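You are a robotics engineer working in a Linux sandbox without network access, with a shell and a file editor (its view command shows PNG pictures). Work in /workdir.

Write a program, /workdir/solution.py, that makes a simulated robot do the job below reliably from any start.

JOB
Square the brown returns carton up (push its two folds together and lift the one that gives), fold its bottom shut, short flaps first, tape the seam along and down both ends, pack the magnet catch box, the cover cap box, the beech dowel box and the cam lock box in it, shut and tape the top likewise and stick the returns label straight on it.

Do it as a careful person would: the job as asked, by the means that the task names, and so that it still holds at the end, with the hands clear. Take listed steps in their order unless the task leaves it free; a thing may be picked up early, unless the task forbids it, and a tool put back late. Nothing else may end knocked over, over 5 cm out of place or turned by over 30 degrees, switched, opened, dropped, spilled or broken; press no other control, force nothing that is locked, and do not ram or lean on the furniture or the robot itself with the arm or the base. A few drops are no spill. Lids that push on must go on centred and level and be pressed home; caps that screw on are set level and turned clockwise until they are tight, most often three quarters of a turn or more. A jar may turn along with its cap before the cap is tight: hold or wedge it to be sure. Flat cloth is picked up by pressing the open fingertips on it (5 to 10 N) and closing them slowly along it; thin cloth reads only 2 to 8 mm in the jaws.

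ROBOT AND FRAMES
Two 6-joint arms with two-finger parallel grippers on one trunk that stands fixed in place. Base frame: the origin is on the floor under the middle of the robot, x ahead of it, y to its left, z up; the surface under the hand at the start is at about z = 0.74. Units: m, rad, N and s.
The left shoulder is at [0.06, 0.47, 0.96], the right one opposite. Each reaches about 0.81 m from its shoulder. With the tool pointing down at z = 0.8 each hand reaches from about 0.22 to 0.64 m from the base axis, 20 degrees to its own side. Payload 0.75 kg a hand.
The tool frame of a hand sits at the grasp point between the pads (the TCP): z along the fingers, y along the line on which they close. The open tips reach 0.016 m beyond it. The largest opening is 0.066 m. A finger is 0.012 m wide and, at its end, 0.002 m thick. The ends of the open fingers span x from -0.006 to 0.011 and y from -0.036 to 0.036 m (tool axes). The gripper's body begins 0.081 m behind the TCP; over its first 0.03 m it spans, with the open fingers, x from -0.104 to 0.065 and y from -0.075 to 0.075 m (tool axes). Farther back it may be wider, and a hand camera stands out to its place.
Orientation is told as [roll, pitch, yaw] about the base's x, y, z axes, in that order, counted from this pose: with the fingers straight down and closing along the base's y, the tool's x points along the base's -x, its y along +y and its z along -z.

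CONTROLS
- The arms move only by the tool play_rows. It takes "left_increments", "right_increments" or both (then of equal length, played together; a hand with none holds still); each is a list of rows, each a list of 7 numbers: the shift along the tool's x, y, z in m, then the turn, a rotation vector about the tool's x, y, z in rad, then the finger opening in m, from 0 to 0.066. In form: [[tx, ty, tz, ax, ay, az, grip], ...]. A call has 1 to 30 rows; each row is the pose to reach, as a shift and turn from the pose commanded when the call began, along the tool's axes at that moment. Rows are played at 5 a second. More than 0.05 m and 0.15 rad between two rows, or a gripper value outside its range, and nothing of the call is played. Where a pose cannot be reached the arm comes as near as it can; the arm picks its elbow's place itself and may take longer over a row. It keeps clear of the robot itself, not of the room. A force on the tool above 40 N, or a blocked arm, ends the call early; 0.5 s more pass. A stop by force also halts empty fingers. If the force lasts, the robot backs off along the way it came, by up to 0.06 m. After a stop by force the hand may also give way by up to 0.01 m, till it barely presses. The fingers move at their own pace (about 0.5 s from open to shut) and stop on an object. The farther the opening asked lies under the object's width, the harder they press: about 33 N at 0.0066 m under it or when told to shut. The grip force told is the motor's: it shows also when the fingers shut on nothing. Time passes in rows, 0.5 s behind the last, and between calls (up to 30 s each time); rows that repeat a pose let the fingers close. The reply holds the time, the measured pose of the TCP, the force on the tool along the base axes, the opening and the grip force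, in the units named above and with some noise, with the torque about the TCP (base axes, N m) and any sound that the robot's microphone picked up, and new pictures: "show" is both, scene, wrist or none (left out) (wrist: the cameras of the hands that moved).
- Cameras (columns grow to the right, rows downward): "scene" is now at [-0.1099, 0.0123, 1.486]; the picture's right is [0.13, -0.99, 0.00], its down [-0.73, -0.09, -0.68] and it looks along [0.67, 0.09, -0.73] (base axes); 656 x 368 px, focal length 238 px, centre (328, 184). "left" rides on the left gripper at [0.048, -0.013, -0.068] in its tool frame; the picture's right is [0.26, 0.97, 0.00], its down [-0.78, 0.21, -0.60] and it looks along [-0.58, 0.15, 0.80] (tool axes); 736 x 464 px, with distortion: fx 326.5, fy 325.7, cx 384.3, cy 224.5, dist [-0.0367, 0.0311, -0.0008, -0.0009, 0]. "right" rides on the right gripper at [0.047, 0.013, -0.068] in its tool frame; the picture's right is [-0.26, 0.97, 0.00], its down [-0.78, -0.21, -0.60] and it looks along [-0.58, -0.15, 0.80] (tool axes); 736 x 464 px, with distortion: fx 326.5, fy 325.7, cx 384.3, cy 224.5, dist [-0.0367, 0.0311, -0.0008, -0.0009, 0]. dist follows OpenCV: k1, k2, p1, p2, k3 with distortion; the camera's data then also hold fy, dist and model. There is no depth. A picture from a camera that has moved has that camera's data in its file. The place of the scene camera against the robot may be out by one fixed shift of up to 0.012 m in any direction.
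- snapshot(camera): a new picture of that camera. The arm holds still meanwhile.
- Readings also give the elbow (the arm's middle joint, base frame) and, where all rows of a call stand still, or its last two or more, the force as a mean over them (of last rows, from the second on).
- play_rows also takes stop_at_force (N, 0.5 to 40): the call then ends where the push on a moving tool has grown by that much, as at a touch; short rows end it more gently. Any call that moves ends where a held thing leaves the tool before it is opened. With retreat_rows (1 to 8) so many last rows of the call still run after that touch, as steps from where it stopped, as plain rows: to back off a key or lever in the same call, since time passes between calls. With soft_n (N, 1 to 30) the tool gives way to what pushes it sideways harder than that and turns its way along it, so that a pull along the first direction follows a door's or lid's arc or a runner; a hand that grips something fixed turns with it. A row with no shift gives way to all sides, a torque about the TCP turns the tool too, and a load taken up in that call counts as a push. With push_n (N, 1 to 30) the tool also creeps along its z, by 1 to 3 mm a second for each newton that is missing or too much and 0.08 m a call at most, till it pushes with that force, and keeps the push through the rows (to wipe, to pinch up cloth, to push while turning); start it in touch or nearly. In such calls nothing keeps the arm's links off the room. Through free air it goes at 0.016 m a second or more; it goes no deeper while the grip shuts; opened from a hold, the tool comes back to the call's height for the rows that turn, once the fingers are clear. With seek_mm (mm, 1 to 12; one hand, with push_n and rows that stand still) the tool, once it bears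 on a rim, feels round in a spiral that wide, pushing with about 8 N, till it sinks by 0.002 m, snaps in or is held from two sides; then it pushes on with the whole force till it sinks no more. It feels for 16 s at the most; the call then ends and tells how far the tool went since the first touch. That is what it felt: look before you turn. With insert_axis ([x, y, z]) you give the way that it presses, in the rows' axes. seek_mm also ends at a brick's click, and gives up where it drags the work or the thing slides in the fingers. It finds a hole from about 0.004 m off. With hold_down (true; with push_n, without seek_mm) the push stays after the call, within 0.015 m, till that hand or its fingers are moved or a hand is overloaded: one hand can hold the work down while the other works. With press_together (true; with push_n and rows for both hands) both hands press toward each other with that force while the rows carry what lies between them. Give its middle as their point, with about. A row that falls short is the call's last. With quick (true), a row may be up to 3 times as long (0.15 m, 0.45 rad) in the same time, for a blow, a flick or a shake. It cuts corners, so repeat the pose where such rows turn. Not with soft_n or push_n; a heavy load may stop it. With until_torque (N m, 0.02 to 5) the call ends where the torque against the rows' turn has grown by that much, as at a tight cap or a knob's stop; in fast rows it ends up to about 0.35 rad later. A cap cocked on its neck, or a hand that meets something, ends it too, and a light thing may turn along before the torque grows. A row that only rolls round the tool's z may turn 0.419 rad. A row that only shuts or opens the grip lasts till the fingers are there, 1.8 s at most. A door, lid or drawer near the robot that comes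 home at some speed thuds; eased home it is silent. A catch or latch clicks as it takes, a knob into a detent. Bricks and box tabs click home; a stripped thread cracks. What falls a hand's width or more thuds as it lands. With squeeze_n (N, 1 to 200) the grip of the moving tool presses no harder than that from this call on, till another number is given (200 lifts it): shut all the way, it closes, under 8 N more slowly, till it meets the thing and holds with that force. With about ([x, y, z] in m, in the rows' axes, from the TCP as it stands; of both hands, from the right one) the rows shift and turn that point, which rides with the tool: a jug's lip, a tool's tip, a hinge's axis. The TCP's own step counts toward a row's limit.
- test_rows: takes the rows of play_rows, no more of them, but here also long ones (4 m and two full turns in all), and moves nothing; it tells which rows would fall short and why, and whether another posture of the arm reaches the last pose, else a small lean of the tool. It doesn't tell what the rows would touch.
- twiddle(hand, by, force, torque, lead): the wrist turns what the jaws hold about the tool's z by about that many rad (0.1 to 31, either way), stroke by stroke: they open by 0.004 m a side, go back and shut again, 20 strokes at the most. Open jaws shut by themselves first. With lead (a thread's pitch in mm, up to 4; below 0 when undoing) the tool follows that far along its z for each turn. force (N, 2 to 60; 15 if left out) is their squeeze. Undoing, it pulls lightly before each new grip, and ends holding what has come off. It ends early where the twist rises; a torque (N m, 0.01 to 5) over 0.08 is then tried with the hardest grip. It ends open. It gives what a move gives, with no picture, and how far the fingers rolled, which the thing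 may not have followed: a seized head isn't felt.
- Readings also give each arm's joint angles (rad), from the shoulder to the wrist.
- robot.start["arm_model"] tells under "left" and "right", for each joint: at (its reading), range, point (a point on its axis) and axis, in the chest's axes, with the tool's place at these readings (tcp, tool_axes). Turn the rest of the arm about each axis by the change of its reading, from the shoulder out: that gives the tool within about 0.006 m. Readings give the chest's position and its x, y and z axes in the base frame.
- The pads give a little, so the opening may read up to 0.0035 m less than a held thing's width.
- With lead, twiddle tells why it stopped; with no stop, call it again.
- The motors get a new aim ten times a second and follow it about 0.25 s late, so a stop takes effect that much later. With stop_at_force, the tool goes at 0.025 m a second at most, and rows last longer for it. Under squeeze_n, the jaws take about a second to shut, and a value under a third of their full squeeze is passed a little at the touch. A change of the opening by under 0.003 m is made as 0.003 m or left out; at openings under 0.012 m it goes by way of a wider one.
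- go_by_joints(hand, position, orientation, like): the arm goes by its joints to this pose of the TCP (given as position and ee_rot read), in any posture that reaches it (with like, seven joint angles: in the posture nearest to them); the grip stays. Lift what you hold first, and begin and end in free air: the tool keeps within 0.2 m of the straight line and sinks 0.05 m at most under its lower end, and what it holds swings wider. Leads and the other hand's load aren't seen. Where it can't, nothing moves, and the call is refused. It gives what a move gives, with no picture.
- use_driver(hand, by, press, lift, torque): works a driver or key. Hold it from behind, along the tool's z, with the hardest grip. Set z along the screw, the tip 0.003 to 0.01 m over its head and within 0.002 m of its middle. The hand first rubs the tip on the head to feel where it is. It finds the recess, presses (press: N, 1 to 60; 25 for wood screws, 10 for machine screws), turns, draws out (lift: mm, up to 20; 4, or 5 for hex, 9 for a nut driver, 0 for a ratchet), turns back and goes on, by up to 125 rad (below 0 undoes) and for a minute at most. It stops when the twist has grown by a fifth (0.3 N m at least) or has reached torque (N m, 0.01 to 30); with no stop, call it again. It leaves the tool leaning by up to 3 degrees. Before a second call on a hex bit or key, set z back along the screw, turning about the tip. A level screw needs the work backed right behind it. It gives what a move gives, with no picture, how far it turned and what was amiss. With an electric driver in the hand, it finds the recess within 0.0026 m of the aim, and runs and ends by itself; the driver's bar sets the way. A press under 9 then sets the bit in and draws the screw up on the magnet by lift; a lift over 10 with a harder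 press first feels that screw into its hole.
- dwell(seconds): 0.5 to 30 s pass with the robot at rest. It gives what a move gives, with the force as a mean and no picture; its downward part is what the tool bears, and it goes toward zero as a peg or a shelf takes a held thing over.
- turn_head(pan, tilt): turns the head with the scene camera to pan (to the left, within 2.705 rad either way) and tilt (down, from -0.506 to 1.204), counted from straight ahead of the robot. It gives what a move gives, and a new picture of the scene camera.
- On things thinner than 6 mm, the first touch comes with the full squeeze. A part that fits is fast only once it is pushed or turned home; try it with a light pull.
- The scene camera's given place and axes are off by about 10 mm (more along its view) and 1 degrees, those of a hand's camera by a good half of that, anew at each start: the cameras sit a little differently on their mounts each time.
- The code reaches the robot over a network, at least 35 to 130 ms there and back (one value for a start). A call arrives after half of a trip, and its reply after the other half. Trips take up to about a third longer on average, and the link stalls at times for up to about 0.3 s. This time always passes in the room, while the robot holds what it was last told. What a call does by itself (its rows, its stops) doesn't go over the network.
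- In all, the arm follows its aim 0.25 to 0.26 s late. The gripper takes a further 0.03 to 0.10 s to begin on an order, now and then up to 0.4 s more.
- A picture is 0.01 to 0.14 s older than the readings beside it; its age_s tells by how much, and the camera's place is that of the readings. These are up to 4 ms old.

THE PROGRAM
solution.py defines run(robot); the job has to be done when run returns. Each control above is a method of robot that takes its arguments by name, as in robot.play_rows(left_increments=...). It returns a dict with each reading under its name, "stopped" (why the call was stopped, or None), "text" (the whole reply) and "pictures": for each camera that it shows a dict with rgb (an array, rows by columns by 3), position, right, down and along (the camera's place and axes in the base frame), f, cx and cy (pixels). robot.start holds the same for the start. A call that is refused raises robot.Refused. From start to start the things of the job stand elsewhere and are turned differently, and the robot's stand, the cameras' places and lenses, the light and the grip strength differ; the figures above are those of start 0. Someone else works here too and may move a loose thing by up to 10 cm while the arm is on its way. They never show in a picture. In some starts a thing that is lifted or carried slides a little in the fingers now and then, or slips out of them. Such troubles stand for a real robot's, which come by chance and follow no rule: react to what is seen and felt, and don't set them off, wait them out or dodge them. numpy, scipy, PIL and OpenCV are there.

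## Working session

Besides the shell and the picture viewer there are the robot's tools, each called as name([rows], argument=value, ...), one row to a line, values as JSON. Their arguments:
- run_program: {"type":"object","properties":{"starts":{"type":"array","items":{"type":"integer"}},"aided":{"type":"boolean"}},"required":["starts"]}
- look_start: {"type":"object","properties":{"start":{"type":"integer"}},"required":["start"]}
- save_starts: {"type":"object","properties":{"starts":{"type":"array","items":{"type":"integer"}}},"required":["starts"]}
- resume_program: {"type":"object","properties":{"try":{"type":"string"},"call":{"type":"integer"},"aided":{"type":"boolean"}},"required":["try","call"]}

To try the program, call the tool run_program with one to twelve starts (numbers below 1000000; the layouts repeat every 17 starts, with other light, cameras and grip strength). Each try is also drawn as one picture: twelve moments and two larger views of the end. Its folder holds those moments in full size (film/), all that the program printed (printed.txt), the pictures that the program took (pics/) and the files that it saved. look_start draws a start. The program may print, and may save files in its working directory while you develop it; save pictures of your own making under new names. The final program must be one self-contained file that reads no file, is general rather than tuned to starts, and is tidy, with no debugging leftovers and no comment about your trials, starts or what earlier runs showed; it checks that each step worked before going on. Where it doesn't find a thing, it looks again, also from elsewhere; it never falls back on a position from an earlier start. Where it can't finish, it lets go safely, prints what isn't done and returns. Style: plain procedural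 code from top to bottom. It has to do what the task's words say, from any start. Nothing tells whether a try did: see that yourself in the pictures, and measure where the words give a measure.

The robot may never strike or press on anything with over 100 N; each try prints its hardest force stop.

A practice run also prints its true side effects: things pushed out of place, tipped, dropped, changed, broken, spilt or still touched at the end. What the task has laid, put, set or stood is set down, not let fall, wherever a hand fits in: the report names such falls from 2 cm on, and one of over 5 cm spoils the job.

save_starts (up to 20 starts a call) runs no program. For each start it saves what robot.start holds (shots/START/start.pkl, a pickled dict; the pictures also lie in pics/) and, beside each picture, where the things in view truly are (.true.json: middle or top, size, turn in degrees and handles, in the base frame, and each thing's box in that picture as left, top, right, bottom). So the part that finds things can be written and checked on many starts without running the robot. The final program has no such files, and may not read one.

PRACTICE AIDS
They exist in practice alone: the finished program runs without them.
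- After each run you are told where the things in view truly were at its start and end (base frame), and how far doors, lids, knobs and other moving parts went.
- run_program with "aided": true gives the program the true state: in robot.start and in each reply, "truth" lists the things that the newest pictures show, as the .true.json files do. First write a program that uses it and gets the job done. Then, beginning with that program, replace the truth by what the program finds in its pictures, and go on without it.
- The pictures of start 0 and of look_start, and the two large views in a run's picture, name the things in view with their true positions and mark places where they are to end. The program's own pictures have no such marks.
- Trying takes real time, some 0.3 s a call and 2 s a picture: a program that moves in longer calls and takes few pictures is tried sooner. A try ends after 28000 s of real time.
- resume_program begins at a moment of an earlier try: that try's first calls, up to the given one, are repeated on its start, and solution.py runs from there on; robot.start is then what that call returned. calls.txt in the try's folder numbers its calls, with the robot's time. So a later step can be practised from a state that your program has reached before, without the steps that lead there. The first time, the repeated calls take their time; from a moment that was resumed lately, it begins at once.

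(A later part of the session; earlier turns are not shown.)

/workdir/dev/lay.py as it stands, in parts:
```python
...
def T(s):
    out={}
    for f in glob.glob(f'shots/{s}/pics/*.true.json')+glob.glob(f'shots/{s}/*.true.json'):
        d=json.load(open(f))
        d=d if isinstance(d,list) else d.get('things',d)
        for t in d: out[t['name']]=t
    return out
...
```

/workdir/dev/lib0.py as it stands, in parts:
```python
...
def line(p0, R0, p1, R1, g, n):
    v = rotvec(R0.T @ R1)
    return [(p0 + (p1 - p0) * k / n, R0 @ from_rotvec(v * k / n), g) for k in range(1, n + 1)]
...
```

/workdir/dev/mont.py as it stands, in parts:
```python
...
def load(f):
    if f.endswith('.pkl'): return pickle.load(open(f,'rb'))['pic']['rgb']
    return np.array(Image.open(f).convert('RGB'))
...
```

View /workdir/dev/v.png

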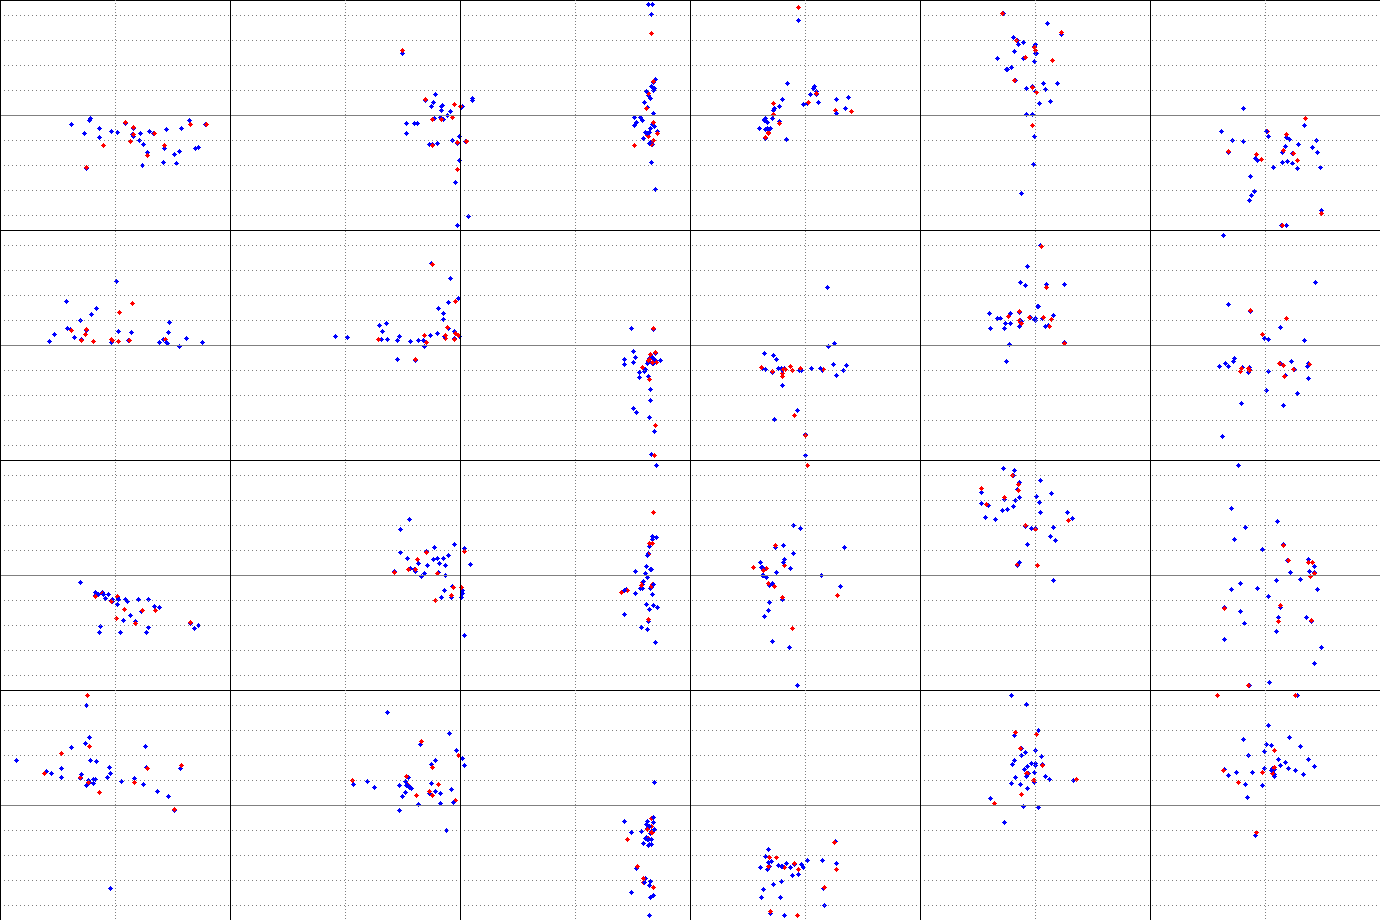

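```bash
cd /workdir; python3 - <<'E'
import sys;sys.path.insert(0,'dev')
from lay import T
for s in (1,5):
  for n,t in T(s).items(): print(s,{k:v for k,v in t.items() if k!='box'})
E
```

```text
1 {'name': 'brown returns carton', 'centre': [0.459, 0.054, 0.742], 'size': [0.21, 0.101, 0.004], 'yaw': -82.0, 'tilt': 0, 'foot_top_z': [0.74, 0.743]}
1 {'name': 'magnet catch box', 'centre': [0.353, 0.4, 0.767], 'size': [0.072, 0.048, 0.036], 'yaw': -98.0, 'tilt': 0, 'foot_top_z': [0.749, 0.785]}
1 {'name': 'brown returns carton inside', 'top': [0.415, 0.048, 0.818], 'size': [0.198, 0.138], 'yaw': -82.0}
1 {'name': 'cover cap box', 'centre': [0.338, 0.297, 0.767], 'size': [0.072, 0.048, 0.036], 'yaw': -98.0, 'tilt': 0, 'foot_top_z': [0.749, 0.785]}
1 {'name': 'beech dowel box', 'centre': [0.448, 0.386, 0.767], 'size': [0.072, 0.048, 0.036], 'yaw': -98.0, 'tilt': 0, 'foot_top_z': [0.749, 0.785]}
1 {'name': 'cam lock box', 'centre': [0.433, 0.283, 0.767], 'size': [0.072, 0.048, 0.036], 'yaw': -98.0, 'tilt': 0, 'foot_top_z': [0.749, 0.785]}
1 {'name': 'returns label', 'centre': [0.517, -0.276, 0.815], 'size': [0.076, 0.114, 0.0], 'yaw': -77.0, 'tilt': 0, 'foot_top_z': [0.814, 0.816]}
1 {'name': 'returns board', 'centre': [0.393, 0.341, 0.744], 'size': [0.2, 0.19, 0.009], 'yaw': -98.0, 'tilt': 0, 'foot_top_z': [0.74, 0.749]}
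1 {'name': 'brown returns carton front bottom flap', 'centre': [0.371, 0.042, 0.742], 'handles': [[0.337, 0.071, 0.742]], 'moves': 'turns', 'axis': [-0.14, 0.99, 0.0], 'pivot': [0.409, 0.047, 0.742], 'now': 0.0, 'shut_open': [90.0, 0.0]}
1 {'name': 'brown returns carton left bottom flap', 'centre': [0.37, 0.072, 0.748], 'handles': [[0.344, 0.044, 0.749]], 'moves': 'turns', 'axis': [0.14, -0.99, 0.03], 'pivot': [0.408, 0.077, 0.748], 'now': 0.0, 'shut_open': [90.0, 0.0]}
1 {'name': 'brown returns carton back bottom flap', 'centre': [0.391, -0.107, 0.751], 'handles': [[0.366, -0.144, 0.751]], 'moves': 'turns', 'axis': [0.14, -0.99, 0.0], 'pivot': [0.429, -0.102, 0.751], 'now': 0.0, 'shut_open': [90.0, 0.0]}
1 {'name': 'brown returns carton left wall', 'centre': [0.455, 0.084, 0.748], 'moves': 'turns', 'axis': [-0.99, -0.14, 0.0], 'pivot': [0.465, 0.009, 0.749], 'now': 2.0, 'shut_open': [90.0, 0.0]}
1 {'name': 'brown returns carton back wall', 'centre': [0.479, -0.095, 0.751], 'moves': 'turns', 'axis': [-0.99, -0.14, 0.0], 'pivot': [0.493, -0.199, 0.749], 'now': 178.0, 'shut_open': [90.0, 0.0]}
1 {'name': 'pink polishing cloth', 'centre': [0.678, 0.507, 0.756], 'corners': [[0.794, 0.486, 0.75], [0.771, 0.617, 0.741], [0.552, 0.473, 0.757], [0.552, 0.471, 0.742]], 'top_z': 0.8, 'own_corners': [[0.552, 0.471, 0.742], [0.648, 0.524, 0.741], [0.771, 0.617, 0.741], [0.734, 0.442, 0.741]], 'lies_open': 0.24}
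1 {'name': 'brown returns carton left top flap', 'centre': [0.539, 0.095, 0.748], 'handles': [[0.568, 0.099, 0.748]], 'moves': 'turns', 'axis': [-0.14, 0.99, -0.03], 'pivot': [0.501, 0.09, 0.748], 'now': 0.0, 'shut_open': [90.0, 0.0]}
1 {'name': 'brown returns carton front top flap', 'centre': [0.547, 0.066, 0.742], 'handles': [[0.576, 0.07, 0.742]], 'moves': 'turns', 'axis': [0.14, -0.99, 0.0], 'pivot': [0.509, 0.061, 0.742], 'now': 0.0, 'shut_open': [90.0, 0.0]}
5 {'name': 'magnet catch box', 'centre': [0.408, 0.401, 0.767], 'size': [0.072, 0.048, 0.036], 'yaw': 179.0, 'tilt': 0, 'foot_top_z': [0.749, 0.785]}
5 {'name': 'brown returns carton inside', 'top': [0.325, -0.035, 0.818], 'size': [0.198, 0.138], 'yaw': -63.0}
5 {'name': 'cover cap box', 'centre': [0.304, 0.403, 0.767], 'size': [0.072, 0.048, 0.036], 'yaw': 179.0, 'tilt': 0, 'foot_top_z': [0.749, 0.785]}
5 {'name': 'beech dowel box', 'centre': [0.406, 0.305, 0.767], 'size': [0.072, 0.048, 0.036], 'yaw': 179.0, 'tilt': 0, 'foot_top_z': [0.749, 0.785]}
5 {'name': 'cam lock box', 'centre': [0.302, 0.307, 0.767], 'size': [0.072, 0.048, 0.036], 'yaw': 179.0, 'tilt': 0, 'foot_top_z': [0.749, 0.785]}
5 {'name': 'returns label', 'centre': [0.501, -0.325, 0.815], 'size': [0.076, 0.114, 0.0], 'yaw': -75.0, 'tilt': 0, 'foot_top_z': [0.814, 0.816]}
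5 {'name': 'brown returns carton left wall', 'centre': [0.351, 0.012, 0.748], 'moves': 'turns', 'axis': [-0.89, -0.46, 0.0], 'pivot': [0.385, -0.055, 0.749], 'now': 2.0, 'shut_open': [90.0, 0.0]}
5 {'name': 'brown returns carton left bottom flap', 'centre': [0.275, -0.027, 0.748], 'handles': [[0.26, -0.062, 0.749]], 'moves': 'turns', 'axis': [0.46, -0.89, 0.03], 'pivot': [0.309, -0.01, 0.748], 'now': 0.0, 'shut_open': [90.0, 0.0]}
5 {'name': 'brown returns carton front bottom flap', 'centre': [0.285, -0.056, 0.742], 'handles': [[0.243, -0.039, 0.742]], 'moves': 'turns', 'axis': [-0.46, 0.89, 0.0], 'pivot': [0.319, -0.038, 0.742], 'now': 0.0, 'shut_open': [90.0, 0.0]}
5 {'name': 'brown returns carton left top flap', 'centre': [0.426, 0.051, 0.748], 'handles': [[0.453, 0.064, 0.748]], 'moves': 'turns', 'axis': [-0.46, 0.89, -0.03], 'pivot': [0.392, 0.033, 0.748], 'now': 0.0, 'shut_open': [90.0, 0.0]}
5 {'name': 'brown returns carton back wall', 'centre': [0.433, -0.148, 0.751], 'moves': 'turns', 'axis': [-0.89, -0.46, 0.0], 'pivot': [0.481, -0.242, 0.749], 'now': 178.0, 'shut_open': [90.0, 0.0]}
5 {'name': 'brown returns carton front top flap', 'centre': [0.443, 0.025, 0.742], 'handles': [[0.47, 0.039, 0.742]], 'moves': 'turns', 'axis': [0.46, -0.89, 0.0], 'pivot': [0.41, 0.008, 0.742], 'now': 0.0, 'shut_open': [90.0, 0.0]}
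5 {'name': 'brown returns carton back bottom flap', 'centre': [0.354, -0.189, 0.751], 'handles': [[0.343, -0.233, 0.751]], 'moves': 'turns', 'axis': [0.46, -0.89, 0.0], 'pivot': [0.388, -0.172, 0.751], 'now': 0.0, 'shut_open': [90.0, 0.0]}
5 {'name': 'brown returns carton back top flap', 'centre': [0.512, -0.108, 0.751], 'handles': [[0.538, -0.094, 0.751]], 'moves': 'turns', 'axis': [-0.46, 0.89, 0.0], 'pivot': [0.478, -0.125, 0.751], 'now': 0.0, 'shut_open': [90.0, 0.0]}
5 {'name': 'returns board', 'centre': [0.355, 0.354, 0.744], 'size': [0.2, 0.19, 0.009], 'yaw': 179.0, 'tilt': 0, 'foot_top_z': [0.74, 0.749]}
5 {'name': 'label feeder', 'centre': [0.526, -0.318, 0.777], 'size': [0.12, 0.118, 0.075], 'yaw': -75.0, 'tilt': 0, 'foot_top_z': [0.74, 0.815]}
```

```bash
cd /workdir; cat > dev/lay.py <<'E'
import json,glob,pickle,numpy as np,cv2
from PIL import Image
def T(s):
    out={}
    for f in glob.glob(f'/workdir/shots/{s}/pics/*.true.json'):
        for t in json.load(open(f))['things']: out[t['name']]=t
    return out
def carton(t):
    w=t['brown returns carton left wall'];ax=-np.array(w['axis']);yaw=np.degrees(np.arctan2(ax[1],ax[0]))
    c=np.array(w['centre'][:2])-0.03*np.array([-ax[1],ax[0]])
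    return c,yaw
if __name__=='__main__':
  ims=[]
  for s in range(17):
    t=T(s);im=np.full((190,360,3),255,'uint8')
    px=lambda p:(int(180-p[1]*280),int(190-(p[0]-0.1)*280))
    def rect(c,yaw,x0,x1,y0,y1,col):
        a=np.radians(yaw);R=np.array([[np.cos(a),-np.sin(a)],[np.sin(a),np.cos(a)]])
        cv2.polylines(im,[np.array([px(c[:2]+R@np.array(p)) for p in ((x0,y0),(x1,y0),(x1,y1),(x0,y1))])],True,col,1)
    c,yaw=carton(t);rect(c,yaw,-.1265,.1265,-.255,.105,(160,90,20));rect(c,yaw,-.05,.05,-.105,.105,(160,90,20))
    row=[s,c.round(3),round(yaw)]
    for n,v in t.items():
        if n.startswith('brown') or 'size' not in v:continue
        z=v['size'];rect(np.array(v['centre']),v['yaw'],-z[0]/2,z[0]/2,-z[1]/2,z[1]/2,(0,0,200))
        if n in('returns board','returns label','red tape gun'):row+=[n.split()[-1],v['centre'][:2],round(v['yaw'])]
    cv2.line(im,px((.195,1)),px((.195,-1)),(0,0,0));cv2.line(im,px((.1,0)),px((.8,0)),(200,200,200));cv2.putText(im,str(s),(2,14),0,.5,(0,0,0));im[0]=0;im[:,0]=0
    ims.append(im);print(*row)
  ims+=[ims[0]*0]*3
  Image.fromarray(np.vstack([np.hstack(ims[i:i+4]) for i in range(0,20,4)])).save('dev/v.png')
E
python3 - <<'E'
import json;d=json.load(open('/workdir/shots/1/pics/000_scene.true.json'));print(list(d.keys()))
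E
python3 dev/lay.py
```

```text
['time_s', 'things']
0 [ 0.39 -0.04] 2 label [0.514, -0.385] -90 board [0.392, 0.272] -33
1 [0.459 0.054] 8 label [0.517, -0.276] -77 board [0.393, 0.341] -98
2 [ 0.43  -0.004] 2 label [0.551, -0.317] -78 board [0.416, 0.253] -71
3 [0.41  0.005] 0 label [0.514, -0.335] -90 board [0.381, 0.289] 159
4 [ 0.455 -0.047] -1 label [0.532, -0.366] -99 board [0.455, 0.219] 26
5 [ 0.365 -0.015] 27 label [0.501, -0.325] -75 board [0.355, 0.354] 179
6 [ 0.405 -0.039] 28 label [0.611, -0.362] -82 board [0.54, 0.229] -87
7 [0.41  0.055] 0 label [0.514, -0.285] -90 board [0.508, 0.292] -83
8 [ 0.401 -0.129] -6 label [0.527, -0.41] -103 board [0.369, 0.17] -44
9 [ 0.469 -0.05 ] -16 label [0.606, -0.375] -96 board [0.424, 0.214] 90
10 [0.464 0.055] 13 label [0.476, -0.316] -104 board [0.4, 0.329] -13
11 [ 0.397 -0.028] -2 label [0.497, -0.375] -77 board [0.354, 0.226] 71
12 [0.435 0.002] -7 label [0.484, -0.359] -89 board [0.384, 0.299] 118
13 [ 0.429 -0.068] 6 label [0.573, -0.428] -80 board [0.423, 0.198] -180
14 [ 0.44  -0.074] -19 label [0.558, -0.411] -84 board [0.487, 0.184] -4
15 [0.41  0.105] 0 label [0.514, -0.235] -90 board [0.404, 0.391] 164
16 [ 0.422 -0.034] 1 label [0.56, -0.361] -80 board [0.422, 0.272] -174
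```

View /workdir/dev/v.png

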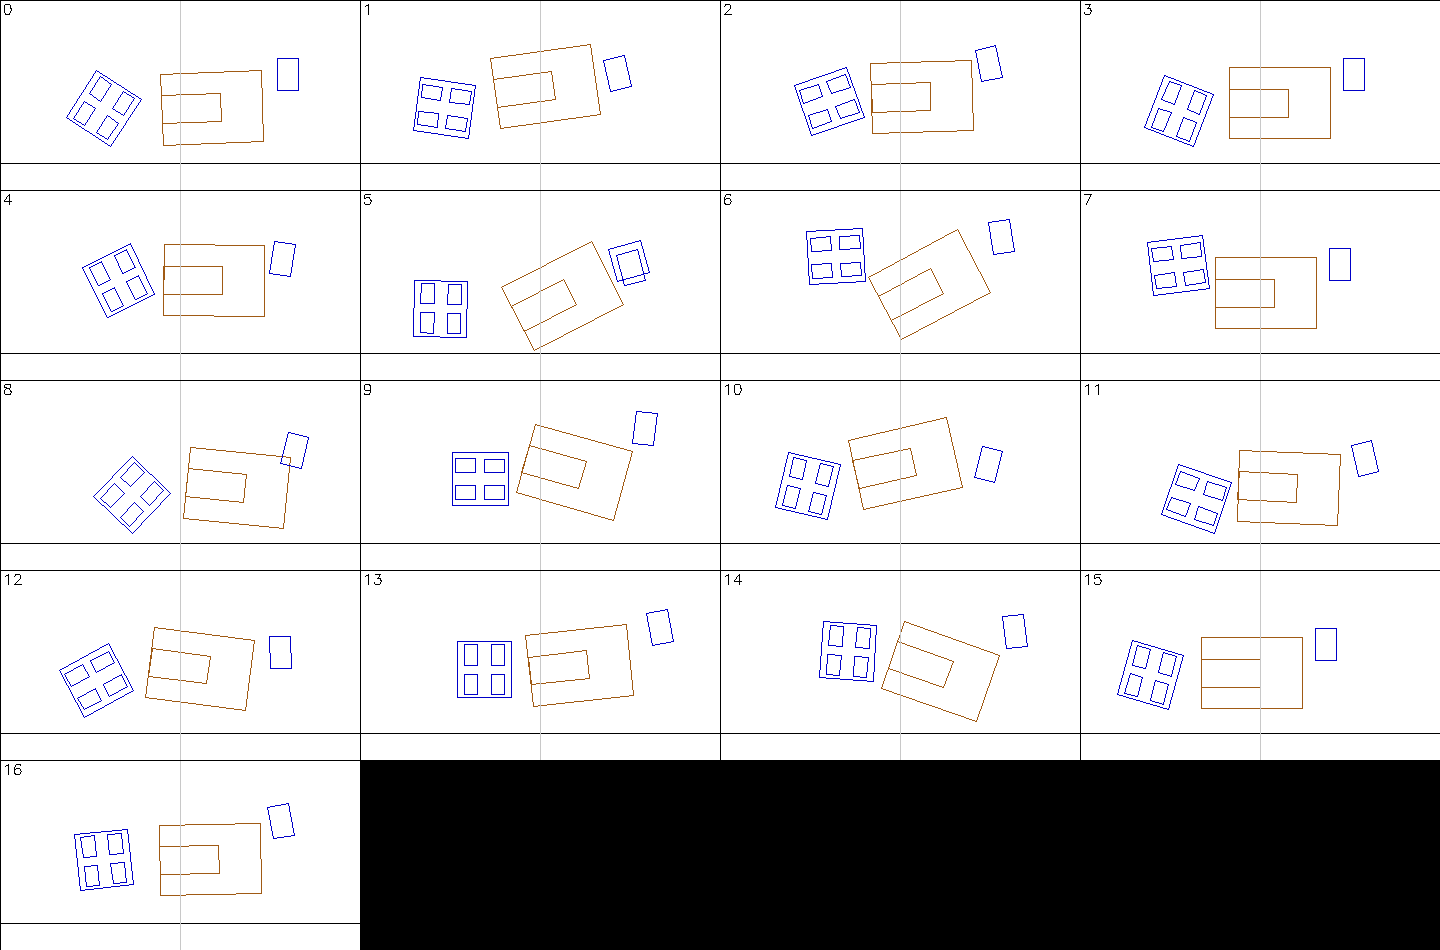

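```bash
cd /workdir; python3 dev/mont.py runs/004_start0/g*.pkl -c 3 -s 0.62 -o dev/v2.png; ls runs/004_start0 runs/007_start0; cat runs/008_start0/calls.txt | tail -3
```

```text
runs/004_start0:
calls.txt
film
film.png
g0.pkl
g1.pkl
g10.pkl
g11.pkl
g12.pkl
g13.pkl
g14.pkl
g2.pkl
g3.pkl
g4.pkl
g5.pkl
g7.pkl
g9.pkl
pics
printed.txt
solution.py

runs/007_start0:
calls.txt
film
film.png
l1.pkl
log.txt
pics
printed.txt
r1.pkl
s0.pkl
s1.pkl
s2.pkl
solution.py
u0.pkl
u1.pkl
u2.pkl
u3.pkl
u4.pkl
u5.pkl
u6.pkl
u7.pkl
v0.pkl
v1.pkl
325 340.9 s dwell
326 341.0 s snapshot
327 343.0 s go_by_joints
```

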